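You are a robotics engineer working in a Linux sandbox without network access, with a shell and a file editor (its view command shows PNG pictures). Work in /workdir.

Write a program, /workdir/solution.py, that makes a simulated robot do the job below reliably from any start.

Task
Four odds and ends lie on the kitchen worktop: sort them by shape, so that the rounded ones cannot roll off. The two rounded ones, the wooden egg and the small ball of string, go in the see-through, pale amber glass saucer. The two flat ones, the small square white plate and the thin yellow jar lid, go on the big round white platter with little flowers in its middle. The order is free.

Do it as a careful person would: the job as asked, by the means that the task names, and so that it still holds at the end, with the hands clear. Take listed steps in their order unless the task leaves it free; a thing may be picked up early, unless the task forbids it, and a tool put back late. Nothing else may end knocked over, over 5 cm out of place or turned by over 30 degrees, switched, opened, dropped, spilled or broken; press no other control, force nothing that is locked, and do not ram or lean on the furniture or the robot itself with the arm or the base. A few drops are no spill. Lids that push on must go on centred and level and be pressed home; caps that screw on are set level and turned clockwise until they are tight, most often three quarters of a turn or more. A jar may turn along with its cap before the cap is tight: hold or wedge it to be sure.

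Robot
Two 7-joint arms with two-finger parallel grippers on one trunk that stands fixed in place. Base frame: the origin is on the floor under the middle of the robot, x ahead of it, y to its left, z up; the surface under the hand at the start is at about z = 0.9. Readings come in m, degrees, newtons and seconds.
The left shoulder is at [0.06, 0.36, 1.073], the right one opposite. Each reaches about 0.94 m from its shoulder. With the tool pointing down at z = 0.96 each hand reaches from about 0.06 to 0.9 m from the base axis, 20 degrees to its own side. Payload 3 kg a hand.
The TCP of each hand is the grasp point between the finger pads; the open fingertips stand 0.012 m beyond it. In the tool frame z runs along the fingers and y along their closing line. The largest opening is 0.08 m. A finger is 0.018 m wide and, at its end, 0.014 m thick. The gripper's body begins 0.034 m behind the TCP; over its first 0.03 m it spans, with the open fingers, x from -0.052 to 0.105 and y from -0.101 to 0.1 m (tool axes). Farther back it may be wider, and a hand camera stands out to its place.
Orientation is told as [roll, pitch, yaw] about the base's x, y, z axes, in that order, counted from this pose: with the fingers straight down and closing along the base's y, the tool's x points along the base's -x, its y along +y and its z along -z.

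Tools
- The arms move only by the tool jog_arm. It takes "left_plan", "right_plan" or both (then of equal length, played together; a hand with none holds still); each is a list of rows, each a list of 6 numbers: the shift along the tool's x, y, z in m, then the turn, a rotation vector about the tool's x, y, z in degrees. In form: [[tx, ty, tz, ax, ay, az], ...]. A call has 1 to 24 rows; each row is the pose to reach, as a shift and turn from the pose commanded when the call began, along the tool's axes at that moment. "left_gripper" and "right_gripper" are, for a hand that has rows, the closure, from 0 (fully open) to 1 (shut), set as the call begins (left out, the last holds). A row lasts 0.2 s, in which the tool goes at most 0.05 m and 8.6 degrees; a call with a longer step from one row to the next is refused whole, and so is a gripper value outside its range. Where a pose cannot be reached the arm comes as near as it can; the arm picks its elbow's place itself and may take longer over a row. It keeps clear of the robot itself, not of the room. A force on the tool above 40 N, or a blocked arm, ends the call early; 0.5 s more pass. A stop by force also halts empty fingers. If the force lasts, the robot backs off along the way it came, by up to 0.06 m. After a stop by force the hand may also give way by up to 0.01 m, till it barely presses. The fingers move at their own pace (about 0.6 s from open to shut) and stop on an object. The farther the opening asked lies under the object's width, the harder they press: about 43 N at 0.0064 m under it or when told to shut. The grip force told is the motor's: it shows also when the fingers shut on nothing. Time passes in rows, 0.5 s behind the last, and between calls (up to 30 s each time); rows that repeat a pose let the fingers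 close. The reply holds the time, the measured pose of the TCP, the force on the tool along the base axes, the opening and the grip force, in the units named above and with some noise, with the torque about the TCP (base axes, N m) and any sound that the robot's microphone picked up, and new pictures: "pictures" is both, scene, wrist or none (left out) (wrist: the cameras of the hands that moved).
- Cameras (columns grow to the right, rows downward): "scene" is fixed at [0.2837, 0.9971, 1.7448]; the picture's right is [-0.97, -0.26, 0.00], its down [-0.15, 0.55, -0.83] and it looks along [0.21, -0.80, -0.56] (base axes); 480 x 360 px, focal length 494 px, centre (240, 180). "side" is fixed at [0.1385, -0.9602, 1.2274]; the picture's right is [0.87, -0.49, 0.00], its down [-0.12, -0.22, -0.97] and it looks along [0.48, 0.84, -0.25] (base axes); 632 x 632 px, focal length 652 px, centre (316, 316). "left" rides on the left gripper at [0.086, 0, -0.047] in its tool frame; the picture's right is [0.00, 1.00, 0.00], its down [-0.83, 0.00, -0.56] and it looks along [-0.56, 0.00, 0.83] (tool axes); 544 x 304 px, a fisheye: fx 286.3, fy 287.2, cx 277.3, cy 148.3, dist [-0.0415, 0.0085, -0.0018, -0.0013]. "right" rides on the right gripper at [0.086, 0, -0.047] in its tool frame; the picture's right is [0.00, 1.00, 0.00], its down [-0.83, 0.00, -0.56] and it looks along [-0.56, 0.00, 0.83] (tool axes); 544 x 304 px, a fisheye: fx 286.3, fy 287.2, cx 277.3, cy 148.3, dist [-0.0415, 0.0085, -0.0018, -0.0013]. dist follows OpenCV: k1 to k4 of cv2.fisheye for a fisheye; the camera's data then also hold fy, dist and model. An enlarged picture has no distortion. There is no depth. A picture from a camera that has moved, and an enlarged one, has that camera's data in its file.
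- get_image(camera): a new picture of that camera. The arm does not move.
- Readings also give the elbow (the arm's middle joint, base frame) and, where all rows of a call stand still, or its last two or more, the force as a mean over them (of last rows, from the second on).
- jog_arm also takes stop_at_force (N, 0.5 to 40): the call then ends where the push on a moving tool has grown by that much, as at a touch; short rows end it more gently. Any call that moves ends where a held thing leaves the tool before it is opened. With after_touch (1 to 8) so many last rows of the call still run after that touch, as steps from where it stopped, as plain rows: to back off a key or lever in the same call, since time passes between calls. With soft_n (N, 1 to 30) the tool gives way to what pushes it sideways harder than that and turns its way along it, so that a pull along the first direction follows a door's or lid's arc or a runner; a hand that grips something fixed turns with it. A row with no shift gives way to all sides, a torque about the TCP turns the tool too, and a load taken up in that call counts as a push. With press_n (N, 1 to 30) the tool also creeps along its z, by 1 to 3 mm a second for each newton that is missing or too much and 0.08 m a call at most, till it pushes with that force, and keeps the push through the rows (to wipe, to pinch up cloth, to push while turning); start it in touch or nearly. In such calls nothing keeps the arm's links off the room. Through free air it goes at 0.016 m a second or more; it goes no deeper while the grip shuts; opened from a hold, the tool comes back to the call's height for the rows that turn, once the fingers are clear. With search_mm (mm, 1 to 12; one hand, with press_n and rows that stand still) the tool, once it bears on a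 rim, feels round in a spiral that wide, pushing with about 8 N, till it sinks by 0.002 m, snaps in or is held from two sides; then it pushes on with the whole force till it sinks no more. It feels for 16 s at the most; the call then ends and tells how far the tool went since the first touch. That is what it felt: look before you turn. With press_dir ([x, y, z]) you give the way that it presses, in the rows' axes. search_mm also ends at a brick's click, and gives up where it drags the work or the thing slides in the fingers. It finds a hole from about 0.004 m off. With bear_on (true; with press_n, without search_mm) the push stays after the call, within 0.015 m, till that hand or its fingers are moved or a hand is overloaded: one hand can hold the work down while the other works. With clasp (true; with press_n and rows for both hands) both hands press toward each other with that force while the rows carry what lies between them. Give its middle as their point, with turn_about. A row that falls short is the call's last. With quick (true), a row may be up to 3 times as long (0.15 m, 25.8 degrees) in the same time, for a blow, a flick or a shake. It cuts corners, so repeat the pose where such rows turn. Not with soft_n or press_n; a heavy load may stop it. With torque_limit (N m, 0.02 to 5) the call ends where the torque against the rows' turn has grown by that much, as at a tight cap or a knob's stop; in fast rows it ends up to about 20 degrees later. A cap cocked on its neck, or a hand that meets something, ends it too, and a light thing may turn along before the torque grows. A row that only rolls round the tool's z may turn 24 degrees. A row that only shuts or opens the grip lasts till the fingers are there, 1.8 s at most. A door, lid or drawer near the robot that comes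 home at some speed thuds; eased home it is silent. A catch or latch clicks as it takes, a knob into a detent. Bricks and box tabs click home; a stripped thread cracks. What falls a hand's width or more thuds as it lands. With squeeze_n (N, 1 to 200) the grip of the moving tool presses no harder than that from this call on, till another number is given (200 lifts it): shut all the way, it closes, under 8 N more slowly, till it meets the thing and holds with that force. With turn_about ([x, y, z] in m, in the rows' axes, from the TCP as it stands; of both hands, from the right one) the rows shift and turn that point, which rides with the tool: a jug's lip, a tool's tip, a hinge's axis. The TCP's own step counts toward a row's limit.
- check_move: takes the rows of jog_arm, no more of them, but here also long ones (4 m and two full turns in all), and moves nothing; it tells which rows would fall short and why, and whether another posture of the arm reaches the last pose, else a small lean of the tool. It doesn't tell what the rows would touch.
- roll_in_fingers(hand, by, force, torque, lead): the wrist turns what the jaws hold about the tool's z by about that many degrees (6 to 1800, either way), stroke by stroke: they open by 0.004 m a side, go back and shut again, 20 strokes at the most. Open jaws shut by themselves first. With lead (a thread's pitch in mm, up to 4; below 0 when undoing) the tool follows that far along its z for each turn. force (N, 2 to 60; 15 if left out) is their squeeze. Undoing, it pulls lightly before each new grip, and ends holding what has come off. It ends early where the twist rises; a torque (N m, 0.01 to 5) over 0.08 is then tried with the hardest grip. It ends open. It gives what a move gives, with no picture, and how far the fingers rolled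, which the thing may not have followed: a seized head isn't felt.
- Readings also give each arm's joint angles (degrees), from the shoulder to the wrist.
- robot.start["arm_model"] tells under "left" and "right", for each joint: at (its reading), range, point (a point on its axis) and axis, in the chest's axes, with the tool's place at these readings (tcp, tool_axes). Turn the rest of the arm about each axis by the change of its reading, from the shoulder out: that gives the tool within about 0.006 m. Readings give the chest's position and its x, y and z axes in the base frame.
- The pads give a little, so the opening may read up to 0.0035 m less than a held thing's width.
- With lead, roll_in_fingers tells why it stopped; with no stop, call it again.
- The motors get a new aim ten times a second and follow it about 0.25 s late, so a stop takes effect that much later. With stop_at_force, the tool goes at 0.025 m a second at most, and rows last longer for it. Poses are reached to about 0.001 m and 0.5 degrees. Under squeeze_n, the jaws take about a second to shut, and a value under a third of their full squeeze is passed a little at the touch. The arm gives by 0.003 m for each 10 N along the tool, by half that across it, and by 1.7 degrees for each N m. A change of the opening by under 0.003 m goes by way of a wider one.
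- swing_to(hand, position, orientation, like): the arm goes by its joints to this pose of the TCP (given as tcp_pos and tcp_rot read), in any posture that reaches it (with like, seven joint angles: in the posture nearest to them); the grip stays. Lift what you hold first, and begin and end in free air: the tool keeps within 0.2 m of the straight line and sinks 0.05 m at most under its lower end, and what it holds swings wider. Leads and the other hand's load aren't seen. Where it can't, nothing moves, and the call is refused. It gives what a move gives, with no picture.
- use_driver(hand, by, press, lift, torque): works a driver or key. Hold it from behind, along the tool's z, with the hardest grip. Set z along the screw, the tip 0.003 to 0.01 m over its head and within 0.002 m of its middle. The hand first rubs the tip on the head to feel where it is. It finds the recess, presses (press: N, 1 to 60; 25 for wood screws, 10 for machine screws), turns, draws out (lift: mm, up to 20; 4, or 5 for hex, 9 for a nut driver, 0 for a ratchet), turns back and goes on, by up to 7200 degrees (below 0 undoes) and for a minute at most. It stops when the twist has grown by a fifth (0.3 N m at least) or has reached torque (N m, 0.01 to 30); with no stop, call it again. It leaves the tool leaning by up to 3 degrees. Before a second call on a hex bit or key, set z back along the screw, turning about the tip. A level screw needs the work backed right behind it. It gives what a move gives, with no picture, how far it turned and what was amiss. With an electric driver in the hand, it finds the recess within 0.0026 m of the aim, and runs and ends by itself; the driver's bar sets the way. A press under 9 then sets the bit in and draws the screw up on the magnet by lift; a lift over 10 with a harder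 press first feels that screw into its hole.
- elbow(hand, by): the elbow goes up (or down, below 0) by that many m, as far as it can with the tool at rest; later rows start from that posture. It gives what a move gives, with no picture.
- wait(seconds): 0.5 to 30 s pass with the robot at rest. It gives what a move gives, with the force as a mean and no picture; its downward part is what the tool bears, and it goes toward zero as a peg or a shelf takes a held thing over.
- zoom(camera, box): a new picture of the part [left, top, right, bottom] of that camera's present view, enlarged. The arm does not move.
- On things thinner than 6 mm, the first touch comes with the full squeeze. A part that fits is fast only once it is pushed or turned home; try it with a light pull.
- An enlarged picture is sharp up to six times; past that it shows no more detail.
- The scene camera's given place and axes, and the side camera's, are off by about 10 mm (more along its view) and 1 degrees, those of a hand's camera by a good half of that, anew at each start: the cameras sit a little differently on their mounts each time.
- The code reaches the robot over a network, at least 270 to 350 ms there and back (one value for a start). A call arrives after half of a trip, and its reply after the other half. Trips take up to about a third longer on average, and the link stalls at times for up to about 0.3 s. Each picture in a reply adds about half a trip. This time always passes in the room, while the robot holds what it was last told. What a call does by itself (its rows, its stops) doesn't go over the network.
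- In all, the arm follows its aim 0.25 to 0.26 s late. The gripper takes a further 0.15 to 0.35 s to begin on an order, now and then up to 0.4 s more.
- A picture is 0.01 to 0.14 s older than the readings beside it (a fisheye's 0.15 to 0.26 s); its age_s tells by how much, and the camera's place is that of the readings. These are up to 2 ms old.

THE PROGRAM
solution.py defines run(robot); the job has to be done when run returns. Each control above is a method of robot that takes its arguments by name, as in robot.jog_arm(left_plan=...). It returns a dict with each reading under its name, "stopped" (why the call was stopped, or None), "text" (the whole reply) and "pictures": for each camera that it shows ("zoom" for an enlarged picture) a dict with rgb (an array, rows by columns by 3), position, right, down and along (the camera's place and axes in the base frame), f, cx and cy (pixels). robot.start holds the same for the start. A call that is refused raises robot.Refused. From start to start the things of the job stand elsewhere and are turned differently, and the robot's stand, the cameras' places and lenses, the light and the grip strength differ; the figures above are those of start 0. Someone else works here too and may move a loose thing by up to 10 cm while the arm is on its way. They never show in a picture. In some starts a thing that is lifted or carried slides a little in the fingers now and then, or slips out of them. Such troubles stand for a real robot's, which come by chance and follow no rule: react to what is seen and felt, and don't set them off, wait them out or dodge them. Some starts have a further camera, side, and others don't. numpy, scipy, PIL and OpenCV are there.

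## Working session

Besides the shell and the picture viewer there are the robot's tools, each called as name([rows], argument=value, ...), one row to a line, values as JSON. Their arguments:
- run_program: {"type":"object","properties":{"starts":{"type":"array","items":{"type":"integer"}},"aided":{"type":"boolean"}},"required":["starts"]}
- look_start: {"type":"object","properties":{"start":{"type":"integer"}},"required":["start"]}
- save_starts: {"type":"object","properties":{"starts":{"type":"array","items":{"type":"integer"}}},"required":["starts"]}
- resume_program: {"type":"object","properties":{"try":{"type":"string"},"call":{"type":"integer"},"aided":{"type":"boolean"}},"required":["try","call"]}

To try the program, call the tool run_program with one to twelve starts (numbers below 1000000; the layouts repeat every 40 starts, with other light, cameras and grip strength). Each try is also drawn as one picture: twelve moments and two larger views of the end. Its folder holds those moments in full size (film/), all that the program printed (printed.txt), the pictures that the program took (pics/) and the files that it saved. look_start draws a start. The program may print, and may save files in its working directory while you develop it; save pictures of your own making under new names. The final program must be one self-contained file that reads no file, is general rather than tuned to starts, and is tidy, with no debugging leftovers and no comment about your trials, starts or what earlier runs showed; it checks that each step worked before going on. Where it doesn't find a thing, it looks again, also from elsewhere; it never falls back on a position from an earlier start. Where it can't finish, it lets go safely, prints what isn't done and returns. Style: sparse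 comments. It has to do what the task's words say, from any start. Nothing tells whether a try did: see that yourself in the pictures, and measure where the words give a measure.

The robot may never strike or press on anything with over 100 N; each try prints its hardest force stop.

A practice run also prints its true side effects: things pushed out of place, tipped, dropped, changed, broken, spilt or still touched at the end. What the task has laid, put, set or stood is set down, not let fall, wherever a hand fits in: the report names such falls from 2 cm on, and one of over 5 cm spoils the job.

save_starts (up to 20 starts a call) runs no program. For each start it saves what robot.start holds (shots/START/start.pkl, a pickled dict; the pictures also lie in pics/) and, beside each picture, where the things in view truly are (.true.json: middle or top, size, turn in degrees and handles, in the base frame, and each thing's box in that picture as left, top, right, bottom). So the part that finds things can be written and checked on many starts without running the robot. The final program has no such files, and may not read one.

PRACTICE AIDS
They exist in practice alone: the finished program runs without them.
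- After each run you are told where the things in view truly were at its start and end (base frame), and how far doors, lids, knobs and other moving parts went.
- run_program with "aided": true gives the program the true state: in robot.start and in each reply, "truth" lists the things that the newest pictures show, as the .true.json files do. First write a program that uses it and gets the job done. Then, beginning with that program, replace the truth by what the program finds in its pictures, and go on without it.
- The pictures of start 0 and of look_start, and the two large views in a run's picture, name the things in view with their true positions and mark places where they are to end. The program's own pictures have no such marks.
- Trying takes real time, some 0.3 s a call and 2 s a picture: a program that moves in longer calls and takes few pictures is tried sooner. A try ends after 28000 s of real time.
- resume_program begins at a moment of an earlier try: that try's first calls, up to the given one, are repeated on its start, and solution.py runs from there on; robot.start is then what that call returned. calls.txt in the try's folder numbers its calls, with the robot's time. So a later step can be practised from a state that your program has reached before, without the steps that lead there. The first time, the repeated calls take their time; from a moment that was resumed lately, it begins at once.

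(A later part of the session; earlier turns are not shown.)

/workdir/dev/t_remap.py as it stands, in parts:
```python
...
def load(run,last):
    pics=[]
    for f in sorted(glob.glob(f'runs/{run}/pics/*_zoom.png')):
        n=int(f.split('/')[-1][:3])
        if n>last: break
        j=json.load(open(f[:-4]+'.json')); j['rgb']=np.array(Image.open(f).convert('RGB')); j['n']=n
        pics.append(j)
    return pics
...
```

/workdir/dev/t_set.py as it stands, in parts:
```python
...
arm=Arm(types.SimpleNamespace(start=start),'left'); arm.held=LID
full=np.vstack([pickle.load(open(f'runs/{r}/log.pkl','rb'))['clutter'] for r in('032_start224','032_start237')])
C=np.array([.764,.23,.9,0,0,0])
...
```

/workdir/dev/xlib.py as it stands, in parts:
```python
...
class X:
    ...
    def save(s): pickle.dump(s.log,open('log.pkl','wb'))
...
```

```bash
cd /workdir && python3 dev/t_slip.py 01? 02? 03? | grep SLIP | cut -c1-230; python3 - <<'E'
import pickle,glob
for f in sorted(glob.glob('runs/0[123]*/log.pkl')):
    try: L=pickle.load(open(f,'rb'))
    except Exception as e: continue
    seq=[]
    for v in L['views']:
        t=v.get('truth',{}).get('darning egg')
        if t:
            k=(tuple(t['centre']),t['yaw'],t.get('tilt'))
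            if not seq or seq[-1]!=k: seq.append(k)
    if seq and max(k[2] or 0 for k in seq)>8: print(f[5:-8],[(k[0],k[1],k[2]) for k in seq][-7:])
E
```

```text
010_start37 F 22.6 plate dz+0.3 g4.1 | lid dz+0.5 g76.5 | egg dz+0.1 g41.0 | ball SLIP(z46) g38.7 | ball dz+0.1 g38.5
011_start40 F 26.6 plate SLIP(z0) g0.0 | plate dz-0.1 g3.9 | lid dz-0.1 g76.6 | lid dz+5.2 g76.6 | egg dz+0.8 g41.1 | ball dz-0.2 g38.6
011_start53 F 26.8 plate SLIP(z47) g4.0 | lid dz+0.0 g76.4 | lid dz-0.2 g76.6 | lid dz+0.6 g76.5 | egg SLIP(z46) g40.9 | egg dz-0.2 g42.7 | ball dz-0.2 g38.7
012_start112 F 24.9 plate SLIP(z0) g0.0 | plate dz-0.1 g4.0 | lid dz+0.0 g76.5 | lid dz-1.3 g76.4 | egg dz+0.3 g41.5 | ball dz-0.0 g38.6
012_start41 F 30.7 plate dz-0.2 g4.0 | lid dz-0.5 g76.4 | egg SLIP(z46) g41.1 | egg dz-0.1 g40.8 | ball dz+0.2 g38.5
012_start42 F 24.0 plate dz+0.1 g4.0 | lid SLIP(z46) g76.3 | lid dz-1.0 g76.4 | lid dz+0.4 g76.7 | egg dz+0.0 g41.1 | ball dz+5.4 g38.5>37.9
012_start45 F 26.0 plate dz-0.3 g4.2 | lid dz-0.1 g76.6 | egg SLIP(z46) g41.4 | egg SLIP(z48) g39.5 | ball dz+0.1 g38.8>38.3 | egg SLIP(z48) g42.5
012_start49 F 28.5 plate dz-0.2 g3.8 | lid dz+0.1 g76.6 | lid dz+3.6 g76.5>75.7 | egg SLIP(z46) g41.0 | ball dz+6.7 g38.5 | egg dz+0.1 g41.4
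014_start41 F 30.7 plate SLIP(z47) g4.0 | lid dz+0.6 g76.1 | egg SLIP(z45) g41.2 | egg dz+0.0 g52.0>52.7 | ball dz+0.6 g38.6>37.9
014_start45 F 25.6 plate dz+0.0 g3.8 | lid dz+3.5 g76.5 | lid SLIP(z47) g76.2>52.7 | egg SLIP(z45) g41.0>1.1 | egg dz+0.2 g41.0 | ball dz+0.1 g38.2 | lid dz+7.5 g76.7>75.8
014_start53 F 27.4 plate dz+1.1 g3.9 | lid SLIP(z12) g76.3 | lid dz+2.3 g76.3 | egg dz-0.1 g41.0 | ball dz-0.1 g38.7
014_start72 F 22.8 plate dz+0.0 g4.0 | lid dz+0.2 g76.4 | lid dz+6.6 g76.7 | egg dz+0.2 g41.2 | ball SLIP(z42) g38.6 | ball dz+0.1 g38.5
021_start14 F 21.0 ball SLIP(z76) g38.8>71.5 | ball dz-0.2 g38.6
021_start21 F 22.2 ball SLIP(z77) g38.8>71.7
021_start25 F 21.7 ball SLIP(z76) g38.6>71.5 | ball dz-0.1 g38.6
021_start3 F 30.0 ball SLIP(z75) g38.5>71.3
021_start36 F 21.3 ball SLIP(z46) g38.8 | ball SLIP(z78) g46.3>72.3
021_start7 F 26.9 ball SLIP(z76) g38.7>72.4
022_start36 F 21.7 ball SLIP(z77) g40.1>72.2
022_start54 F 24.8 ball SLIP(z75) g38.5>72.5
022_start60 F 20.6 ball SLIP(z75) g38.4>72.2
022_start7 F 26.3 ball SLIP(z76) g39.0>71.9 | ball dz-0.9 g38.3
023_start87 F 32.7 plate SLIP(z46) g4.0 | lid dz-0.1 g76.0 | lid dz+0.0 g76.3 | egg dz+0.1 g41.2 | ball dz+0.0 g38.8 | plate dz-1.3 g3.8
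023_start94 F 24.1 plate SLIP(z47) g3.7 | plate dz+1.9 g3.7 | lid dz-0.2 g77.0 | lid dz+4.2 g76.6>75.9 | egg dz-0.3 g40.9 | ball dz+0.2 g38.4
023_start98 F 30.2 plate SLIP(z47) g4.1 | plate SLIP(z0) g0.0 | lid dz+7.7 g76.4>75.5 | egg dz-0.2 g39.6 | ball dz-0.1 g38.4 | plate dz+3.8 g4.0
024_start103 F 23.3 plate dz-0.1 g4.0 | lid dz-1.0 g76.7 | lid dz+0.0 g76.5 | egg SLIP(z47) g41.3>31.2 | egg dz-0.3 g41.3
026_start110 F 24.0 plate SLIP(z47) g4.3 | plate SLIP(z47) g4.1 | lid dz+0.0 g76.9 | lid dz+4.4 g76.3 | egg dz+0.0 g41.2 | ball dz+2.1 g39.0>38.3
026_start113 F 27.4 plate dz-0.2 g3.9 | lid dz+0.0 g76.5 | lid SLIP(z16) g76.5>11.2 | egg SLIP(z46) g41.4 | egg dz+0.0 g42.2 | ball dz+1.8 g38.6
026_start116 F 19.6 plate SLIP(z45) g4.1 | plate dz-0.6 g4.2 | lid dz-0.2 g76.7 | lid dz+0.4 g76.8 | egg dz-0.1 g41.5 | ball dz+0.3 g39.0
026_start118 F 22.1 plate dz+0.3 g4.1 | lid dz-0.1 g76.8 | egg dz-0.3 g41.4 | ball SLIP(z46) g38.3 | ball dz-0.3 g38.7
028_start131 F 12.8 plate dz-0.1 g3.9 | lid SLIP(z0) g0.0 | lid dz+0.0 g76.8 | lid dz+5.8 g76.1 | egg dz-0.2 g40.3 | ball SLIP(z44) g38.6>18.0 | ball dz-0.1 g38.8
032_start224 F 9.7 plate dz+0.1 g4.1 | lid SLIP(z65) g76.0>57.5 | egg SLIP(z46) g39.8>25.2 | egg dz+0.3 g59.8 | ball dz-0.2 g38.7
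032_start230 F 9.6 plate dz+0.1 g3.9 | lid SLIP(z47) g76.5>41.2 | lid dz-0.1 g76.7 | lid dz-0.1 g76.6 | egg dz+0.0 g41.7 | ball dz+0.0 g38.9
032_start234 F 23.3 plate SLIP(z45) g3.9 | plate SLIP(z0) g0.0 | lid dz+0.1 g76.9 | egg SLIP(z48) g41.7>17.7 | ball dz+0.0 g39.0 | plate dz+4.1 g4.0
033_start144 F 11.8 plate SLIP(z51) g4.5>30.1 | lid dz-0.4 g76.6 | egg dz+0.0 g41.1 | ball dz+0.0 g38.6
033_start161 F 10.2 plate SLIP(z52) g3.9>30.0 | plate dz-0.2 g3.9 | lid dz+0.8 g76.6 | egg dz+0.1 g41.8 | ball dz+0.2 g38.6
033_start165 F 10.5 plate SLIP(z51) g4.3>30.0 | plate dz+0.0 g4.3 | lid dz+0.0 g76.7 | egg dz+0.0 g41.9 | ball dz+1.8 g38.9
033_start167 F 10.3 plate SLIP(z46) g3.9 | plate SLIP(z41) g3.8>30.1 | lid dz+0.0 g76.5 | lid dz+6.3 g76.3 | egg dz+0.0 g41.6 | ball dz-0.4 g38.9
011_start53 [((0.71, -0.223, 0.92), 176.0, 0), ((0.632, -0.19, 0.92), 11.0, 53), ((0.616, -0.034, 0.967), -5.0, 51), ((0.616, -0.034, 0.925), -5.0, 53)]
012_start45 [((0.763, -0.236, 0.92), -97.0, 0), ((0.701, -0.266, 0.92), 135.0, 90), ((0.713, -0.251, 0.92), 100.0, 127), ((0.721, -0.057, 0.925), 154.0, 90)]
014_start41 [((0.45, 0.336, 0.92), 136.0, 0), ((0.44, 0.364, 0.92), 159.0, 53), ((0.373, 0.473, 0.968), 173.0, 58), ((0.375, 0.482, 0.925), 138.0, 53)]
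024_start103 [((0.775, -0.218, 0.92), -142.0, 0), ((0.827, -0.188, 0.92), 30.0, 180), ((0.648, -0.024, 0.966), 30.0, 180), ((0.647, -0.024, 0.925), 30.0, 180)]
026_start113 [((0.706, -0.255, 0.92), -137.0, 0), ((0.747, -0.241, 0.92), -4.0, 127), ((0.602, -0.017, 0.967), -18.0, 128), ((0.602, -0.016, 0.925), -18.0, 127)]
032_start234 [((0.758, -0.276, 0.92), 150.0, 0), ((0.713, -0.124, 0.925), -165.0, 53)]
```

```bash
cd /workdir && mkdir -p dev/out && cat > dev/t_eggpics.py <<'E'
import pickle,sys,cv2,numpy as np
rows=[]
for r in sys.argv[1:]:
    L=pickle.load(open(f'runs/{r}/log.pkl','rb')); tiles=[]
    for v in L['views']:
        t=v['truth'].get('darning egg')
        if not t: continue
        p=(np.array(t['centre'])-v['origin'])@v['axes']
        if p[2]<0.05 or np.linalg.norm(p)>0.27: continue
        u=v['middle']+v['f']*(p[0]+1j*p[1])/p[2]; s=v['f']*0.045/p[2]
        im=cv2.imdecode(v['png'],1)
        if not(0<u.real<im.shape[1] and 0<u.imag<im.shape[0]): continue
        M=np.float32([[2*s/200,0,u.real-s],[0,2*s/200,u.imag-s]])
        c=cv2.warpAffine(im,M,(200,200),flags=cv2.WARP_INVERSE_MAP|cv2.INTER_CUBIC)[...,::-1].copy()
        cv2.putText(c,f"{v['call']} t{t['tilt']} {2*s:.0f}px",(2,14),0,0.5,(0,0,255),1); tiles.append(c)
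    tiles=tiles[-7:]; tiles+=[np.zeros((200,200,3),np.uint8)]*(7-len(tiles)); rows.append(np.hstack(tiles))
cv2.imwrite('dev/out/eggs.png',np.vstack(rows))
E
python3 dev/t_eggpics.py 024_start103 026_start113 014_start41 012_start45; ls runs/024_start103/pics | head -3
```

```text
000_left.json
000_left.png
000_right.json
```

View /workdir/dev/out/eggs.png

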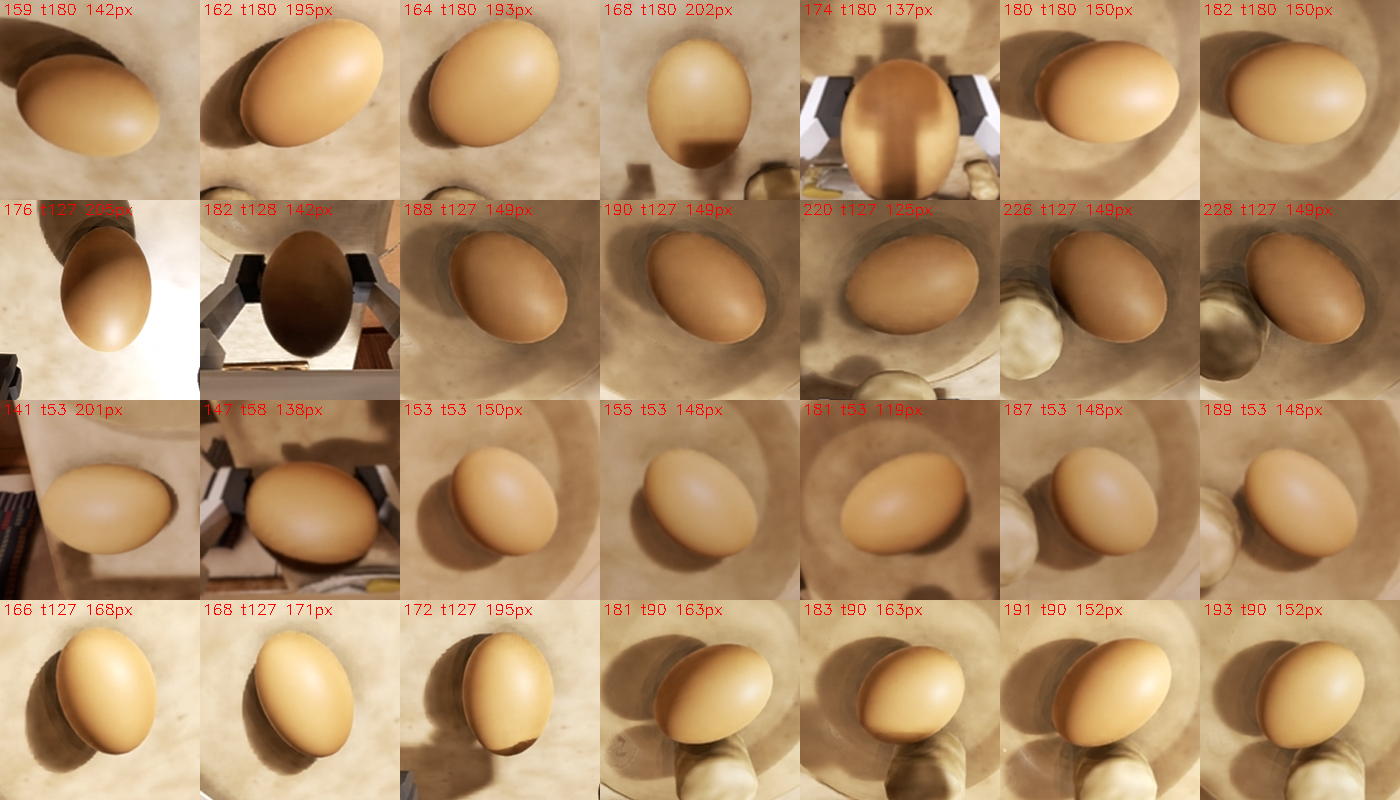

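run_program(starts=[240,241,242,243,244,245,246,247,248,249])

```text
start 240: the program ran to its end; ended at 425 s after 217 calls; force stops 0; side effects: none; picture: runs/035_start240/film.png
truly, at the start (base frame, m): darning egg middle [0.78, -0.189, 0.92], turned 176.0 degrees; amber glass saucer middle [0.606, -0.021, 0.911], turned 14.0 degrees; small ball of kitchen string middle [0.911, -0.317, 0.921], turned -14.0 degrees; pulp tray middle [0.6, -0.21, 0.905], turned 180.0 degrees; floral cake platter middle [0.703, -0.428, 0.911], turned 180.0 degrees; spare jar lid middle [0.575, 0.299, 0.905], turned -11.0 degrees; washing machine temperature dial middle [0.539, 0.139, 0.774], turned to -0.0 degrees (shut 0.0, open 210.0); cheese cube middle [0.66, 0.44, 0.919], turned 162.0 degrees; washing machine spin dial middle [0.539, 0.214, 0.774], turned to -0.0 degrees (shut 0.0, open 90.0); dishwasher programme dial middle [0.539, -0.429, 0.782], turned to 0.0 degrees (shut 0.0, open 210.0); murex shell middle [0.858, 0.015, 0.963], turned -118.0 degrees; cheese cube middle [0.71, 0.44, 0.919], turned -171.0 degrees; washing machine programme dial middle [0.539, 0.044, 0.772], turned to -0.0 degrees (shut 0.0, open 210.0); washing machine start button middle [0.544, 0.294, 0.772], slid to -0.0 (shut 0.0, open 0.004); small cheese board middle [0.71, 0.44, 0.904], turned -90.0 degrees; upturned steel saucepan middle [0.519, -0.663, 0.962], turned 156.0 degrees
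truly, at the end (base frame, m): darning egg middle [0.614, -0.005, 0.925], turned 161.0 degrees; amber glass saucer middle [0.606, -0.021, 0.911], turned 14.0 degrees; small ball of kitchen string middle [0.573, -0.035, 0.926], turned 46.0 degrees; pulp tray middle [0.689, -0.39, 0.911], turned -179.0 degrees; floral cake platter middle [0.703, -0.428, 0.911], turned 180.0 degrees; spare jar lid middle [0.679, -0.48, 0.911], turned 23.0 degrees; cheese cube middle [0.66, 0.44, 0.919], turned 162.0 degrees; upturned steel saucepan middle [0.519, -0.663, 0.962], turned 156.0 degrees; cheese saucer middle [0.64, 0.57, 0.907], turned -90.0 degrees; cheese grater crank middle [0.737, 0.555, 1.042], turned to -0.1 degrees (shut 0.0, open 360.0); cheese cube middle [0.71, 0.44, 0.919], turned -171.0 degrees; dishwasher programme dial middle [0.539, -0.429, 0.782], turned to 0.0 degrees (shut 0.0, open 210.0); left tilt-out flap middle [0.265, -0.563, 0.787], turned to -0.0 degrees (shut 0.0, open 40.0); small cheese board middle [0.71, 0.44, 0.904], turned -90.0 degrees; washing machine start button middle [0.544, 0.294, 0.772], slid to -0.0 (shut 0.0, open 0.004)
truly, parts that move: washing machine temperature dial turns from 0 (shut) to 210 (open) degrees: -0 at the start, -0 to -0 on the way, -0 at the end; washing machine spin dial turns from 0 (shut) to 90 (open) degrees: -0 at the start, -0 to -0 on the way, -0 at the end; dishwasher programme dial turns from 0 (shut) to 210 (open) degrees: 0 at the start, 0 to 0 on the way, 0 at the end; washing machine programme dial turns from 0 (shut) to 210 (open) degrees: -0 at the start, -0 to -0 on the way, -0 at the end; washing machine start button slides from 0 (shut) to 4 (open) mm: -0 at the start, -0 to -0 on the way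, -0 at the end; cheese grater crank turns from 0 (shut) to 360 (open) degrees: -0.1 at the start, -0.1 to -0.1 on the way, -0.1 at the end; left tilt-out flap turns from 0 (shut) to 40 (open) degrees: -0 at the start, -0 to -0 on the way, -0 at the end; dishwasher load dial turns from 0 (shut) to 90 (open) degrees: 0 at the start, 0 to 0 on the way, 0 at the end
Setback: the square plate is no longer where it was.
Setback: the right arm did not get through: stopped in row 13 (right hand): the held thing left the tool; the commanded pose is now the measured one.
Done: the square plate lies in its place, the platter.
Done: the yellow lid lies in its place, the platter.
Done: the wooden egg lies in its place, the glass saucer.
Done: the ball of string lies in its place, the glass saucer.

start 241: the program ran to its end; ended at 423 s after 210 calls; force stops 0; side effects: none; picture: runs/035_start241/film.png
truly, at the start (base frame, m): darning egg middle [0.45, 0.336, 0.92], turned 136.0 degrees; amber glass saucer middle [0.382, 0.467, 0.911], turned -52.0 degrees; small ball of kitchen string middle [0.711, 0.428, 0.921], turned -96.0 degrees; pulp tray middle [0.573, 0.276, 0.905], turned -135.0 degrees; floral cake platter middle [0.8, 0.194, 0.911], turned -135.0 degrees; spare jar lid middle [0.315, 0.638, 0.905], turned -170.0 degrees; murex shell middle [0.596, 0.618, 0.963], turned -73.0 degrees; wicker table mat middle [0.59, 0.64, 0.904], turned -135.0 degrees; washing machine programme dial middle [0.35, 0.413, 0.772], turned to -0.0 degrees (shut 0.0, open 210.0); washing machine temperature dial middle [0.283, 0.48, 0.774], turned to -0.0 degrees (shut 0.0, open 210.0); washing machine spin dial middle [0.23, 0.533, 0.774], turned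 to -0.0 degrees (shut 0.0, open 90.0); cheese cube middle [0.156, 0.778, 0.919], turned -153.0 degrees; cheese cube middle [0.191, 0.813, 0.919], turned -126.0 degrees
truly, at the end (base frame, m): darning egg middle [0.39, 0.474, 0.925], turned 139.0 degrees; amber glass saucer middle [0.382, 0.467, 0.911], turned -52.0 degrees; small ball of kitchen string middle [0.343, 0.467, 0.926], turned -96.0 degrees; pulp tray middle [0.799, 0.155, 0.911], turned -90.0 degrees; floral cake platter middle [0.8, 0.194, 0.911], turned -135.0 degrees; spare jar lid middle [0.8, 0.254, 0.911], turned -125.0 degrees; murex shell middle [0.596, 0.618, 0.963], turned -73.0 degrees; washing machine programme dial middle [0.35, 0.413, 0.772], turned to -0.0 degrees (shut 0.0, open 210.0); right tilt-out flap middle [0.249, -0.546, 0.787], turned to -0.0 degrees (shut 0.0, open 40.0); wicker table mat middle [0.59, 0.64, 0.904], turned -135.0 degrees; dishwasher start button middle [0.451, 0.318, 0.755], slid to -0.0 (shut 0.0, open 0.004); dishwasher load dial middle [0.487, 0.276, 0.768], turned to 0.0 degrees (shut 0.0, open 90.0)
truly, parts that move: washing machine programme dial turns from 0 (shut) to 210 (open) degrees: -0 at the start, -0 to -0 on the way, -0 at the end; washing machine temperature dial turns from 0 (shut) to 210 (open) degrees: -0 at the start, -0 to -0 on the way, -0 at the end; washing machine spin dial turns from 0 (shut) to 90 (open) degrees: -0 at the start, -0 to -0 on the way, -0 at the end; right tilt-out flap turns from 0 (shut) to 40 (open) degrees: -0 at the start, -0 to -0 on the way, -0 at the end; dishwasher load dial turns from 0 (shut) to 90 (open) degrees: 0 at the start, 0 to 0 on the way, 0 at the end; dishwasher start button slides from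 0 (shut) to 4 (open) mm: -0 at the start, -0 to -0 on the way, -0 at the end; left tilt-out flap turns from 0 (shut) to 40 (open) degrees: -0 at the start, -0 to -0 on the way, -0 at the end; dishwasher programme dial turns from 0 (shut) to 210 (open) degrees: 0 at the start, 0 to 0 on the way, 0 at the end
Setback: the wooden egg is no longer where it was.
Done: the square plate lies in its place, the platter.
Done: the yellow lid lies in its place, the platter.
Done: the wooden egg lies in its place, the glass saucer.
Done: the ball of string lies in its place, the glass saucer.

start 242: the program ran to its end; ended at 485 s after 236 calls; force stops 0; side effects: none; picture: runs/035_start242/film.png
truly, at the start (base frame, m): darning egg middle [0.778, -0.207, 0.92], turned 45.0 degrees; amber glass saucer middle [0.626, -0.01, 0.911], turned -103.0 degrees; small ball of kitchen string middle [0.895, -0.313, 0.921], turned -69.0 degrees; pulp tray middle [0.639, -0.204, 0.905], turned 105.0 degrees; floral cake platter middle [0.703, -0.428, 0.911], turned -180.0 degrees; spare jar lid middle [0.682, 0.282, 0.905], turned -1.0 degrees; murex shell middle [0.858, 0.016, 0.963], turned -118.0 degrees; dishwasher programme dial middle [0.539, -0.429, 0.782], turned to 0.0 degrees (shut 0.0, open 210.0); washing machine temperature dial middle [0.539, 0.139, 0.774], turned to -0.0 degrees (shut 0.0, open 210.0); washing machine programme dial middle [0.539, 0.044, 0.772], turned to -0.0 degrees (shut 0.0, open 210.0); washing machine spin dial middle [0.539, 0.214, 0.774], turned to -0.0 degrees (shut 0.0, open 90.0); wicker table mat middle [0.87, 0.035, 0.904], turned -180.0 degrees; dishwasher load dial middle [0.539, -0.149, 0.768], turned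 to 0.0 degrees (shut 0.0, open 90.0); cheese cube middle [0.66, 0.44, 0.919], turned 162.0 degrees; upturned steel saucepan middle [0.52, -0.663, 0.962], turned 156.0 degrees; washing machine start button middle [0.544, 0.294, 0.772], slid to -0.0 (shut 0.0, open 0.004)
truly, at the end (base frame, m): darning egg middle [0.616, 0.002, 0.925], turned 45.0 degrees; amber glass saucer middle [0.627, -0.01, 0.911], turned -103.0 degrees; small ball of kitchen string middle [0.663, -0.024, 0.926], turned -66.0 degrees; pulp tray middle [0.703, -0.466, 0.911], turned 90.0 degrees; floral cake platter middle [0.703, -0.428, 0.911], turned 180.0 degrees; spare jar lid middle [0.703, -0.371, 0.911], turned 41.0 degrees; cheese cube middle [0.66, 0.44, 0.919], turned 162.0 degrees; upturned steel saucepan middle [0.52, -0.663, 0.962], turned 156.0 degrees; cheese saucer middle [0.64, 0.57, 0.907], turned -90.0 degrees; left tilt-out flap middle [0.266, -0.563, 0.787], turned to -0.0 degrees (shut 0.0, open 40.0); dishwasher programme dial middle [0.539, -0.429, 0.782], turned to 0.0 degrees (shut 0.0, open 210.0); cheese grater crank middle [0.737, 0.555, 1.042], turned to -0.1 degrees (shut 0.0, open 360.0); cheese cube middle [0.71, 0.44, 0.919], turned -171.0 degrees; small cheese board middle [0.71, 0.44, 0.904], turned -90.0 degrees
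truly, parts that move: dishwasher programme dial turns from 0 (shut) to 210 (open) degrees: 0 at the start, 0 to 0 on the way, 0 at the end; washing machine temperature dial turns from 0 (shut) to 210 (open) degrees: -0 at the start, -0 to -0 on the way, -0 at the end; washing machine programme dial turns from 0 (shut) to 210 (open) degrees: -0 at the start, -0 to -0 on the way, -0 at the end; washing machine spin dial turns from 0 (shut) to 90 (open) degrees: -0 at the start, -0 to -0 on the way, -0 at the end; dishwasher load dial turns from 0 (shut) to 90 (open) degrees: 0 at the start, 0 to 0 on the way, 0 at the end; washing machine start button slides from 0 (shut) to 4 (open) mm: -0 at the start, -0 to -0 on the way, -0 at the end; left tilt-out flap turns from 0 (shut) to 40 (open) degrees: -0 at the start, -0 to -0 on the way, -0 at the end; cheese grater crank turns from 0 (shut) to 360 (open) degrees: -0.1 at the start, -0.1 to -0.1 on the way, -0.1 at the end
Setback: the left arm did not get through: stopped in row 12 (left hand): the held thing left the tool; the commanded pose is now the measured one.
Done: the square plate lies in its place, the platter.
Done: the yellow lid lies in its place, the platter.
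Done: the wooden egg lies in its place, the glass saucer.
Done: the ball of string lies in its place, the glass saucer.

start 243: the program ran to its end; ended at 547 s after 234 calls; force stops 0; side effects: none; picture: runs/035_start243/film.png
truly, at the start (base frame, m): darning egg middle [0.761, -0.202, 0.92], turned 42.0 degrees; amber glass saucer middle [0.6, -0.06, 0.911], turned -2.0 degrees; small ball of kitchen string middle [0.834, -0.192, 0.921], turned 73.0 degrees; pulp tray middle [0.6, -0.21, 0.905], turned -180.0 degrees; floral cake platter middle [0.703, -0.428, 0.911], turned -180.0 degrees; spare jar lid middle [0.645, 0.207, 0.905], turned 35.0 degrees; murex shell middle [0.858, 0.016, 0.963], turned -118.0 degrees; cheese cube middle [0.66, 0.44, 0.919], turned 162.0 degrees; cheese cube middle [0.71, 0.44, 0.919], turned -171.0 degrees; small cheese board middle [0.71, 0.44, 0.904], turned -90.0 degrees; cheese cube middle [0.76, 0.44, 0.919], turned 171.0 degrees; wicker table mat middle [0.87, 0.035, 0.904], turned -180.0 degrees; cheese grater crank middle [0.737, 0.555, 1.042], turned to -0.1 degrees (shut 0.0, open 360.0); washing machine spin dial middle [0.539, 0.214, 0.774], turned to -0.0 degrees (shut 0.0, open 90.0); washing machine temperature dial middle [0.539, 0.139, 0.774], turned to -0.0 degrees (shut 0.0, open 210.0); dishwasher programme dial middle [0.539, -0.429, 0.782], turned to 0.0 degrees (shut 0.0, open 210.0)
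truly, at the end (base frame, m): darning egg middle [0.614, -0.073, 0.925], turned 42.0 degrees; amber glass saucer middle [0.6, -0.06, 0.911], turned -2.0 degrees; small ball of kitchen string middle [0.564, -0.059, 0.926], turned 31.0 degrees; pulp tray middle [0.705, -0.39, 0.911], turned 180.0 degrees; floral cake platter middle [0.703, -0.428, 0.911], turned -180.0 degrees; spare jar lid middle [0.683, -0.48, 0.911], turned 64.0 degrees; cheese cube middle [0.66, 0.44, 0.919], turned 162.0 degrees; upturned steel saucepan middle [0.52, -0.663, 0.962], turned 156.0 degrees; cheese saucer middle [0.64, 0.57, 0.907], turned -90.0 degrees; dishwasher programme dial middle [0.539, -0.429, 0.782], turned to 0.0 degrees (shut 0.0, open 210.0); left tilt-out flap middle [0.266, -0.563, 0.787], turned to -0.0 degrees (shut 0.0, open 40.0); cheese grater crank middle [0.737, 0.555, 1.042], turned to -0.1 degrees (shut 0.0, open 360.0); cheese cube middle [0.71, 0.44, 0.919], turned -171.0 degrees; small cheese board middle [0.71, 0.44, 0.904], turned -90.0 degrees
truly, parts that move: cheese grater crank turns from 0 (shut) to 360 (open) degrees: -0.1 at the start, -0.1 to -0.1 on the way, -0.1 at the end; washing machine spin dial turns from 0 (shut) to 90 (open) degrees: -0 at the start, -0 to -0 on the way, -0 at the end; washing machine temperature dial turns from 0 (shut) to 210 (open) degrees: -0 at the start, -0 to -0 on the way, -0 at the end; dishwasher programme dial turns from 0 (shut) to 210 (open) degrees: 0 at the start, 0 to 0 on the way, 0 at the end; washing machine start button slides from 0 (shut) to 4 (open) mm: -0 at the start, -0 to -0 on the way, -0 at the end; left tilt-out flap turns from 0 (shut) to 40 (open) degrees: -0 at the start, -0 to -0 on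 the way, -0 at the end; washing machine programme dial turns from 0 (shut) to 210 (open) degrees: -0 at the start, -0 to -0 on the way, -0 at the end; dishwasher load dial turns from 0 (shut) to 90 (open) degrees: 0 at the start, 0 to 0 on the way, 0 at the end
Setback: the yellow lid is no longer where it was.
Done: the square plate lies in its place, the platter.
Done: the yellow lid lies in its place, the platter.
Done: the wooden egg lies in its place, the glass saucer.
Done: the ball of string lies in its place, the glass saucer.

start 244: the program ran to its end; ended at 422 s after 204 calls; force stops 0; side effects: none; picture: runs/035_start244/film.png
truly, at the start (base frame, m): darning egg middle [0.735, -0.214, 0.92], turned -50.0 degrees; amber glass saucer middle [0.609, 0.001, 0.911], turned -82.0 degrees; small ball of kitchen string middle [0.837, -0.215, 0.921], turned -47.0 degrees; pulp tray middle [0.622, -0.214, 0.905], turned -176.0 degrees; floral cake platter middle [0.703, -0.428, 0.911], turned 180.0 degrees; spare jar lid middle [0.649, 0.296, 0.905], turned 53.0 degrees; murex shell middle [0.858, 0.015, 0.963], turned -118.0 degrees; wicker table mat middle [0.87, 0.035, 0.904], turned 180.0 degrees; dishwasher programme dial middle [0.539, -0.429, 0.782], turned to 0.0 degrees (shut 0.0, open 210.0); dishwasher load dial middle [0.539, -0.149, 0.768], turned to 0.0 degrees (shut 0.0, open 90.0); washing machine programme dial middle [0.539, 0.044, 0.772], turned to -0.0 degrees (shut 0.0, open 210.0); washing machine temperature dial middle [0.539, 0.139, 0.774], turned to -0.0 degrees (shut 0.0, open 210.0)
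truly, at the end (base frame, m): darning egg middle [0.627, 0.015, 0.925], turned -50.0 degrees; amber glass saucer middle [0.609, 0.001, 0.911], turned -82.0 degrees; small ball of kitchen string middle [0.578, -0.012, 0.926], turned -32.0 degrees; pulp tray middle [0.703, -0.47, 0.911], turned -176.0 degrees; floral cake platter middle [0.703, -0.428, 0.911], turned 180.0 degrees; spare jar lid middle [0.701, -0.372, 0.911], turned 83.0 degrees; cheese cube middle [0.66, 0.44, 0.919], turned 162.0 degrees; upturned steel saucepan middle [0.519, -0.663, 0.962], turned 156.0 degrees; cheese saucer middle [0.64, 0.57, 0.907], turned -90.0 degrees; dishwasher programme dial middle [0.539, -0.429, 0.782], turned to 0.0 degrees (shut 0.0, open 210.0); left tilt-out flap middle [0.265, -0.563, 0.787], turned to -0.0 degrees (shut 0.0, open 40.0); cheese grater crank middle [0.737, 0.555, 1.042], turned to -0.1 degrees (shut 0.0, open 360.0); cheese cube middle [0.71, 0.44, 0.919], turned -171.0 degrees; small cheese board middle [0.71, 0.44, 0.904], turned -90.0 degrees
truly, parts that move: dishwasher programme dial turns from 0 (shut) to 210 (open) degrees: 0 at the start, 0 to 0 on the way, 0 at the end; dishwasher load dial turns from 0 (shut) to 90 (open) degrees: 0 at the start, 0 to 0 on the way, 0 at the end; washing machine programme dial turns from 0 (shut) to 210 (open) degrees: -0 at the start, -0 to -0 on the way, -0 at the end; washing machine temperature dial turns from 0 (shut) to 210 (open) degrees: -0 at the start, -0 to -0 on the way, -0 at the end; washing machine spin dial turns from 0 (shut) to 90 (open) degrees: -0 at the start, -0 to -0 on the way, -0 at the end; left tilt-out flap turns from 0 (shut) to 40 (open) degrees: -0 at the start, -0 to -0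 on the way, -0 at the end; cheese grater crank turns from 0 (shut) to 360 (open) degrees: -0.1 at the start, -0.1 to -0.1 on the way, -0.1 at the end; washing machine start button slides from 0 (shut) to 4 (open) mm: -0 at the start, -0 to -0 on the way, -0 at the end
Done: the square plate lies in its place, the platter.
Done: the yellow lid lies in its place, the platter.
Done: the wooden egg lies in its place, the glass saucer.
Done: the ball of string lies in its place, the glass saucer.

start 245: the program ran to its end; ended at 362 s after 179 calls; force stops 0; side effects: none; picture: runs/035_start245/film.png
truly, at the start (base frame, m): darning egg middle [0.763, -0.236, 0.92], turned -97.0 degrees; amber glass saucer middle [0.67, -0.05, 0.911], turned -9.0 degrees; small ball of kitchen string middle [0.919, -0.237, 0.921], turned -101.0 degrees; pulp tray middle [0.65, -0.26, 0.905], turned -180.0 degrees; floral cake platter middle [0.753, -0.478, 0.911], turned -180.0 degrees; spare jar lid middle [0.657, 0.104, 0.905], turned -108.0 degrees; washing machine temperature dial middle [0.589, 0.089, 0.774], turned to -0.0 degrees (shut 0.0, open 210.0); washing machine programme dial middle [0.589, -0.006, 0.772], turned to -0.0 degrees (shut 0.0, open 210.0); dishwasher programme dial middle [0.589, -0.479, 0.782], turned to 0.0 degrees (shut 0.0, open 210.0); washing machine spin dial middle [0.589, 0.164, 0.774], turned to -0.0 degrees (shut 0.0, open 90.0); dishwasher load dial middle [0.589, -0.199, 0.768], turned to 0.0 degrees (shut 0.0, open 90.0)
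truly, at the end (base frame, m): darning egg middle [0.687, -0.041, 0.925], turned -67.0 degrees; amber glass saucer middle [0.67, -0.05, 0.911], turned -9.0 degrees; small ball of kitchen string middle [0.636, -0.064, 0.926], turned -86.0 degrees; pulp tray middle [0.737, -0.513, 0.911], turned 165.0 degrees; floral cake platter middle [0.753, -0.478, 0.911], turned 180.0 degrees; spare jar lid middle [0.773, -0.423, 0.911], turned -78.0 degrees; cheese cube middle [0.71, 0.39, 0.919], turned 162.0 degrees; cheese saucer middle [0.69, 0.52, 0.907], turned -90.0 degrees; left tilt-out flap middle [0.316, -0.613, 0.787], turned to -0.0 degrees (shut 0.0, open 40.0)
truly, parts that move: washing machine temperature dial turns from 0 (shut) to 210 (open) degrees: -0 at the start, -0 to -0 on the way, -0 at the end; washing machine programme dial turns from 0 (shut) to 210 (open) degrees: -0 at the start, -0 to -0 on the way, -0 at the end; dishwasher programme dial turns from 0 (shut) to 210 (open) degrees: 0 at the start, 0 to 0 on the way, 0 at the end; washing machine spin dial turns from 0 (shut) to 90 (open) degrees: -0 at the start, -0 to -0 on the way, -0 at the end; dishwasher load dial turns from 0 (shut) to 90 (open) degrees: 0 at the start, 0 to 0 on the way, 0 at the end; left tilt-out flap turns from 0 (shut) to 40 (open) degrees: -0 at the start, -0 to -0 on the way, -0 at the end; cheese grater crank turns from 0 (shut) to 360 (open) degrees: -0.1 at the start, -0.1 to -0.1 on the way, -0.1 at the end; washing machine start button slides from 0 (shut) to 4 (open) mm: -0 at the start, -0 to -0 on the way, -0 at the end
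Done: the square plate lies in its place, the platter.
Done: the yellow lid lies in its place, the platter.
Done: the wooden egg lies in its place, the glass saucer.
Done: the ball of string lies in its place, the glass saucer.

start 246: the program ran to its end; ended at 359 s after 179 calls; force stops 0; side effects: none; picture: runs/035_start246/film.png
truly, at the start (base frame, m): darning egg middle [0.702, -0.216, 0.92], turned 153.0 degrees; amber glass saucer middle [0.612, -0.043, 0.911], turned 173.0 degrees; small ball of kitchen string middle [0.891, -0.35, 0.921], turned 94.0 degrees; pulp tray middle [0.6, -0.21, 0.905], turned -180.0 degrees; floral cake platter middle [0.703, -0.428, 0.911], turned -180.0 degrees; spare jar lid middle [0.572, 0.13, 0.905], turned 27.0 degrees; dishwasher programme dial middle [0.539, -0.429, 0.782], turned to 0.0 degrees (shut 0.0, open 210.0); upturned steel saucepan middle [0.52, -0.663, 0.962], turned 156.0 degrees; murex shell middle [0.858, 0.016, 0.963], turned -118.0 degrees; dishwasher load dial middle [0.539, -0.149, 0.768], turned to 0.0 degrees (shut 0.0, open 90.0); honey dipper middle [0.869, -0.555, 1.087], turned -140.0 degrees; washing machine programme dial middle [0.539, 0.044, 0.772], turned to -0.0 degrees (shut 0.0, open 210.0); washing machine temperature dial middle [0.539, 0.139, 0.774], turned to -0.0 degrees (shut 0.0, open 210.0); wicker table mat middle [0.87, 0.035, 0.904], turned -180.0 degrees
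truly, at the end (base frame, m): darning egg middle [0.626, -0.029, 0.925], turned 138.0 degrees; amber glass saucer middle [0.612, -0.043, 0.911], turned 173.0 degrees; small ball of kitchen string middle [0.582, -0.056, 0.926], turned 154.0 degrees; pulp tray middle [0.702, -0.392, 0.911], turned 180.0 degrees; floral cake platter middle [0.703, -0.428, 0.911], turned -180.0 degrees; spare jar lid middle [0.679, -0.481, 0.911], turned 56.0 degrees; cheese cube middle [0.66, 0.44, 0.919], turned 162.0 degrees; upturned steel saucepan middle [0.52, -0.663, 0.962], turned 156.0 degrees; cheese saucer middle [0.64, 0.57, 0.907], turned -90.0 degrees; dishwasher programme dial middle [0.539, -0.429, 0.782], turned to 0.0 degrees (shut 0.0, open 210.0); cheese grater crank middle [0.737, 0.555, 1.042], turned to -0.1 degrees (shut 0.0, open 360.0); left tilt-out flap middle [0.266, -0.563, 0.787], turned to -0.0 degrees (shut 0.0, open 40.0); cheese cube middle [0.71, 0.44, 0.919], turned -171.0 degrees; small cheese board middle [0.71, 0.44, 0.904], turned -90.0 degrees
truly, parts that move: dishwasher programme dial turns from 0 (shut) to 210 (open) degrees: 0 at the start, 0 to 0 on the way, 0 at the end; dishwasher load dial turns from 0 (shut) to 90 (open) degrees: 0 at the start, 0 to 0 on the way, 0 at the end; washing machine programme dial turns from 0 (shut) to 210 (open) degrees: -0 at the start, -0 to -0 on the way, -0 at the end; washing machine temperature dial turns from 0 (shut) to 210 (open) degrees: -0 at the start, -0 to -0 on the way, -0 at the end; washing machine spin dial turns from 0 (shut) to 90 (open) degrees: -0 at the start, -0 to -0 on the way, -0 at the end; left tilt-out flap turns from 0 (shut) to 40 (open) degrees: -0 at the start, -0 to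 -0 on the way, -0 at the end; cheese grater crank turns from 0 (shut) to 360 (open) degrees: -0.1 at the start, -0.1 to -0.1 on the way, -0.1 at the end; washing machine start button slides from 0 (shut) to 4 (open) mm: -0 at the start, -0 to -0 on the way, -0 at the end
Done: the square plate lies in its place, the platter.
Done: the yellow lid lies in its place, the platter.
Done: the wooden egg lies in its place, the glass saucer.
Done: the ball of string lies in its place, the glass saucer.

start 247: the program ran to its end; ended at 501 s after 232 calls; force stops 0; side effects: none; picture: runs/035_start247/film.png
truly, at the start (base frame, m): darning egg middle [0.722, -0.209, 0.92], turned -18.0 degrees; amber glass saucer middle [0.609, -0.024, 0.911], turned -53.0 degrees; small ball of kitchen string middle [0.801, -0.189, 0.921], turned 53.0 degrees; pulp tray middle [0.6, -0.21, 0.905], turned -180.0 degrees; floral cake platter middle [0.703, -0.428, 0.911], turned -180.0 degrees; spare jar lid middle [0.64, 0.236, 0.905], turned -148.0 degrees; murex shell middle [0.858, 0.016, 0.963], turned -118.0 degrees; wicker table mat middle [0.87, 0.035, 0.904], turned -180.0 degrees; washing machine temperature dial middle [0.539, 0.139, 0.774], turned to -0.0 degrees (shut 0.0, open 210.0); washing machine programme dial middle [0.539, 0.044, 0.772], turned to -0.0 degrees (shut 0.0, open 210.0); washing machine spin dial middle [0.539, 0.214, 0.774], turned to -0.0 degrees (shut 0.0, open 90.0); cheese cube middle [0.66, 0.44, 0.919], turned 162.0 degrees; cheese cube middle [0.71, 0.44, 0.919], turned -171.0 degrees; small cheese board middle [0.71, 0.44, 0.904], turned -90.0 degrees; cheese cube middle [0.76, 0.44, 0.919], turned 171.0 degrees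; washing machine start button middle [0.544, 0.294, 0.772], slid to -0.0 (shut 0.0, open 0.004)
truly, at the end (base frame, m): darning egg middle [0.624, -0.009, 0.925], turned -33.0 degrees; amber glass saucer middle [0.609, -0.024, 0.911], turned -53.0 degrees; small ball of kitchen string middle [0.585, -0.049, 0.926], turned 53.0 degrees; pulp tray middle [0.703, -0.468, 0.911], turned 180.0 degrees; floral cake platter middle [0.703, -0.428, 0.911], turned -180.0 degrees; spare jar lid middle [0.693, -0.345, 0.915], turned -54.0 degrees; cheese cube middle [0.66, 0.44, 0.919], turned 162.0 degrees; upturned steel saucepan middle [0.52, -0.663, 0.962], turned 156.0 degrees; cheese saucer middle [0.64, 0.57, 0.907], turned -90.0 degrees; dishwasher programme dial middle [0.539, -0.429, 0.782], turned to 0.0 degrees (shut 0.0, open 210.0); cheese grater crank middle [0.737, 0.555, 1.042], turned to -0.1 degrees (shut 0.0, open 360.0); left tilt-out flap middle [0.266, -0.563, 0.787], turned to -0.0 degrees (shut 0.0, open 40.0); cheese cube middle [0.71, 0.44, 0.919], turned -171.0 degrees; small cheese board middle [0.71, 0.44, 0.904], turned -90.0 degrees
truly, parts that move: washing machine temperature dial turns from 0 (shut) to 210 (open) degrees: -0 at the start, -0 to -0 on the way, -0 at the end; washing machine programme dial turns from 0 (shut) to 210 (open) degrees: -0 at the start, -0 to -0 on the way, -0 at the end; washing machine spin dial turns from 0 (shut) to 90 (open) degrees: -0 at the start, -0 to -0 on the way, -0 at the end; washing machine start button slides from 0 (shut) to 4 (open) mm: -0 at the start, -0 to -0 on the way, -0 at the end; dishwasher programme dial turns from 0 (shut) to 210 (open) degrees: 0 at the start, 0 to 0 on the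 way, 0 at the end; left tilt-out flap turns from 0 (shut) to 40 (open) degrees: -0 at the start, -0 to -0 on the way, -0 at the end; cheese grater crank turns from 0 (shut) to 360 (open) degrees: -0.1 at the start, -0.1 to -0.1 on the way, -0.1 at the end; dishwasher load dial turns from 0 (shut) to 90 (open) degrees: 0 at the start, 0 to 0 on the way, 0 at the end
Setback: the right arm did not get through: stopped in row 16 (right hand): the held thing left the tool; the commanded pose is now the measured one.
Setback: the right arm did not get through: stopped in row 20 (right hand): the held thing left the tool; the commanded pose is now the measured one.
Done: the square plate lies in its place, the platter.
Done: the yellow lid lies in its place, the platter.
Done: the wooden egg lies in its place, the glass saucer.
Done: the ball of string lies in its place, the glass saucer.

start 248: the program ran to its end; ended at 527 s after 232 calls; force stops 0; side effects: none; picture: runs/035_start248/film.png
truly, at the start (base frame, m): darning egg middle [0.85, -0.218, 0.92], turned -114.0 degrees; amber glass saucer middle [0.633, -0.063, 0.911], turned 180.0 degrees; small ball of kitchen string middle [0.899, -0.342, 0.921], turned 107.0 degrees; pulp tray middle [0.6, -0.21, 0.905], turned -180.0 degrees; floral cake platter middle [0.703, -0.428, 0.911], turned -180.0 degrees; spare jar lid middle [0.662, 0.318, 0.905], turned -16.0 degrees; dishwasher programme dial middle [0.539, -0.429, 0.782], turned to 0.0 degrees (shut 0.0, open 210.0); upturned steel saucepan middle [0.52, -0.663, 0.962], turned 156.0 degrees; murex shell middle [0.858, 0.016, 0.963], turned -118.0 degrees; cheese cube middle [0.66, 0.44, 0.919], turned 162.0 degrees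; cheese cube middle [0.71, 0.44, 0.919], turned -171.0 degrees; washing machine temperature dial middle [0.539, 0.139, 0.774], turned to -0.0 degrees (shut 0.0, open 210.0); washing machine spin dial middle [0.539, 0.214, 0.774], turned to -0.0 degrees (shut 0.0, open 90.0); small cheese board middle [0.71, 0.44, 0.904], turned -90.0 degrees; wicker table mat middle [0.87, 0.035, 0.904], turned -180.0 degrees; dishwasher load dial middle [0.539, -0.149, 0.768], turned to 0.0 degrees (shut 0.0, open 90.0)
truly, at the end (base frame, m): darning egg middle [0.643, -0.068, 0.925], turned -114.0 degrees; amber glass saucer middle [0.633, -0.063, 0.911], turned 180.0 degrees; small ball of kitchen string middle [0.616, -0.027, 0.928], turned 77.0 degrees; pulp tray middle [0.729, -0.402, 0.911], turned 135.0 degrees; floral cake platter middle [0.703, -0.428, 0.911], turned -180.0 degrees; spare jar lid middle [0.66, -0.47, 0.911], turned -16.0 degrees; cheese cube middle [0.66, 0.44, 0.919], turned 162.0 degrees; upturned steel saucepan middle [0.52, -0.663, 0.962], turned 156.0 degrees; cheese saucer middle [0.64, 0.57, 0.907], turned -90.0 degrees; cheese grater crank middle [0.737, 0.555, 1.042], turned to -0.1 degrees (shut 0.0, open 360.0); dishwasher programme dial middle [0.539, -0.429, 0.782], turned to 0.0 degrees (shut 0.0, open 210.0); left tilt-out flap middle [0.266, -0.563, 0.787], turned to -0.0 degrees (shut 0.0, open 40.0); cheese cube middle [0.71, 0.44, 0.919], turned -171.0 degrees; small cheese board middle [0.71, 0.44, 0.904], turned -90.0 degrees
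truly, parts that move: dishwasher programme dial turns from 0 (shut) to 210 (open) degrees: 0 at the start, 0 to 0 on the way, 0 at the end; washing machine temperature dial turns from 0 (shut) to 210 (open) degrees: -0 at the start, -0 to -0 on the way, -0 at the end; washing machine spin dial turns from 0 (shut) to 90 (open) degrees: -0 at the start, -0 to -0 on the way, -0 at the end; dishwasher load dial turns from 0 (shut) to 90 (open) degrees: 0 at the start, 0 to 0 on the way, 0 at the end; cheese grater crank turns from 0 (shut) to 360 (open) degrees: -0.1 at the start, -0.1 to -0.1 on the way, -0.1 at the end; left tilt-out flap turns from 0 (shut) to 40 (open) degrees: -0 at the start, -0 to -0 on the way, -0 at the end; washing machine programme dial turns from 0 (shut) to 210 (open) degrees: -0 at the start, -0 to -0 on the way, -0 at the end; washing machine start button slides from 0 (shut) to 4 (open) mm: -0 at the start, -0 to -0 on the way, -0 at the end
Done: the square plate lies in its place, the platter.
Done: the yellow lid lies in its place, the platter.
Done: the wooden egg lies in its place, the glass saucer.
Done: the ball of string lies in its place, the glass saucer.

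start 249: the program ran to its end; ended at 455 s after 217 calls; force stops 0; side effects: none; picture: runs/035_start249/film.png
truly, at the start (base frame, m): darning egg middle [0.698, -0.251, 0.92], turned 16.0 degrees; amber glass saucer middle [0.633, -0.113, 0.911], turned 180.0 degrees; small ball of kitchen string middle [0.87, -0.232, 0.921], turned 55.0 degrees; pulp tray middle [0.6, -0.26, 0.905], turned -180.0 degrees; floral cake platter middle [0.703, -0.478, 0.911], turned -180.0 degrees; spare jar lid middle [0.58, 0.239, 0.905], turned -7.0 degrees; washing machine temperature dial middle [0.539, 0.089, 0.774], turned to -0.0 degrees (shut 0.0, open 210.0); washing machine programme dial middle [0.539, -0.006, 0.772], turned to -0.0 degrees (shut 0.0, open 210.0); washing machine spin dial middle [0.539, 0.164, 0.774], turned to -0.0 degrees (shut 0.0, open 90.0); dishwasher load dial middle [0.539, -0.199, 0.768], turned to 0.0 degrees (shut 0.0, open 90.0); dishwasher programme dial middle [0.539, -0.479, 0.782], turned to 0.0 degrees (shut 0.0, open 210.0)
truly, at the end (base frame, m): darning egg middle [0.64, -0.13, 0.925], turned 15.0 degrees; amber glass saucer middle [0.633, -0.113, 0.911], turned -180.0 degrees; small ball of kitchen string middle [0.601, -0.1, 0.926], turned 55.0 degrees; pulp tray middle [0.702, -0.441, 0.911], turned 180.0 degrees; floral cake platter middle [0.703, -0.478, 0.911], turned -180.0 degrees; spare jar lid middle [0.68, -0.531, 0.911], turned 23.0 degrees; cheese cube middle [0.66, 0.39, 0.919], turned 162.0 degrees; cheese saucer middle [0.64, 0.52, 0.907], turned -90.0 degrees; cheese grater crank middle [0.737, 0.505, 1.042], turned to -0.1 degrees (shut 0.0, open 360.0); cheese cube middle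 [0.71, 0.39, 0.919], turned -171.0 degrees; upturned steel saucepan middle [0.52, -0.713, 0.962], turned 156.0 degrees; dishwasher programme dial middle [0.539, -0.479, 0.782], turned to 0.0 degrees (shut 0.0, open 210.0); small cheese board middle [0.71, 0.39, 0.904], turned -90.0 degrees
truly, parts that move: washing machine temperature dial turns from 0 (shut) to 210 (open) degrees: -0 at the start, -0 to -0 on the way, -0 at the end; washing machine programme dial turns from 0 (shut) to 210 (open) degrees: -0 at the start, -0 to -0 on the way, -0 at the end; washing machine spin dial turns from 0 (shut) to 90 (open) degrees: -0 at the start, -0 to -0 on the way, -0 at the end; dishwasher load dial turns from 0 (shut) to 90 (open) degrees: 0 at the start, 0 to 0 on the way, 0 at the end; dishwasher programme dial turns from 0 (shut) to 210 (open) degrees: 0 at the start, 0 to 0 on the way, 0 at the end; washing machine start button slides from 0 (shut) to 4 (open) mm: -0 at the start, -0 to -0 on the way, -0 at the end; cheese grater crank turns from 0 (shut) to 360 (open) degrees: -0.1 at the start, -0.1 to -0.1 on the way, -0.1 at the end; detergent drawer slides from 0 (shut) to 150 (open) mm: 0 at the start, 0 to 0 on the way, 0 at the end
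Done: the square plate lies in its place, the platter.
Done: the yellow lid lies in its place, the platter.
Done: the wooden egg lies in its place, the glass saucer.
Done: the ball of string lies in its place, the glass saucer.
```

```bash
cd /workdir && python3 - <<'E'
from PIL import Image
import glob
ims=[]
for r in ('035_start247','035_start248','034_start277'):
    f=sorted(glob.glob(f'runs/{r}/film/*.png'))[-1]
    ims.append(Image.open(f).convert('RGB'))
W=sum(i.width for i in ims); o=Image.new('RGB',(W,max(i.height for i in ims))); x=0
for i in ims: o.paste(i,(x,0)); x+=i.width
o.save('dev/out/ends.png'); print(o.size)
E
```

```text
(1920, 400)
```

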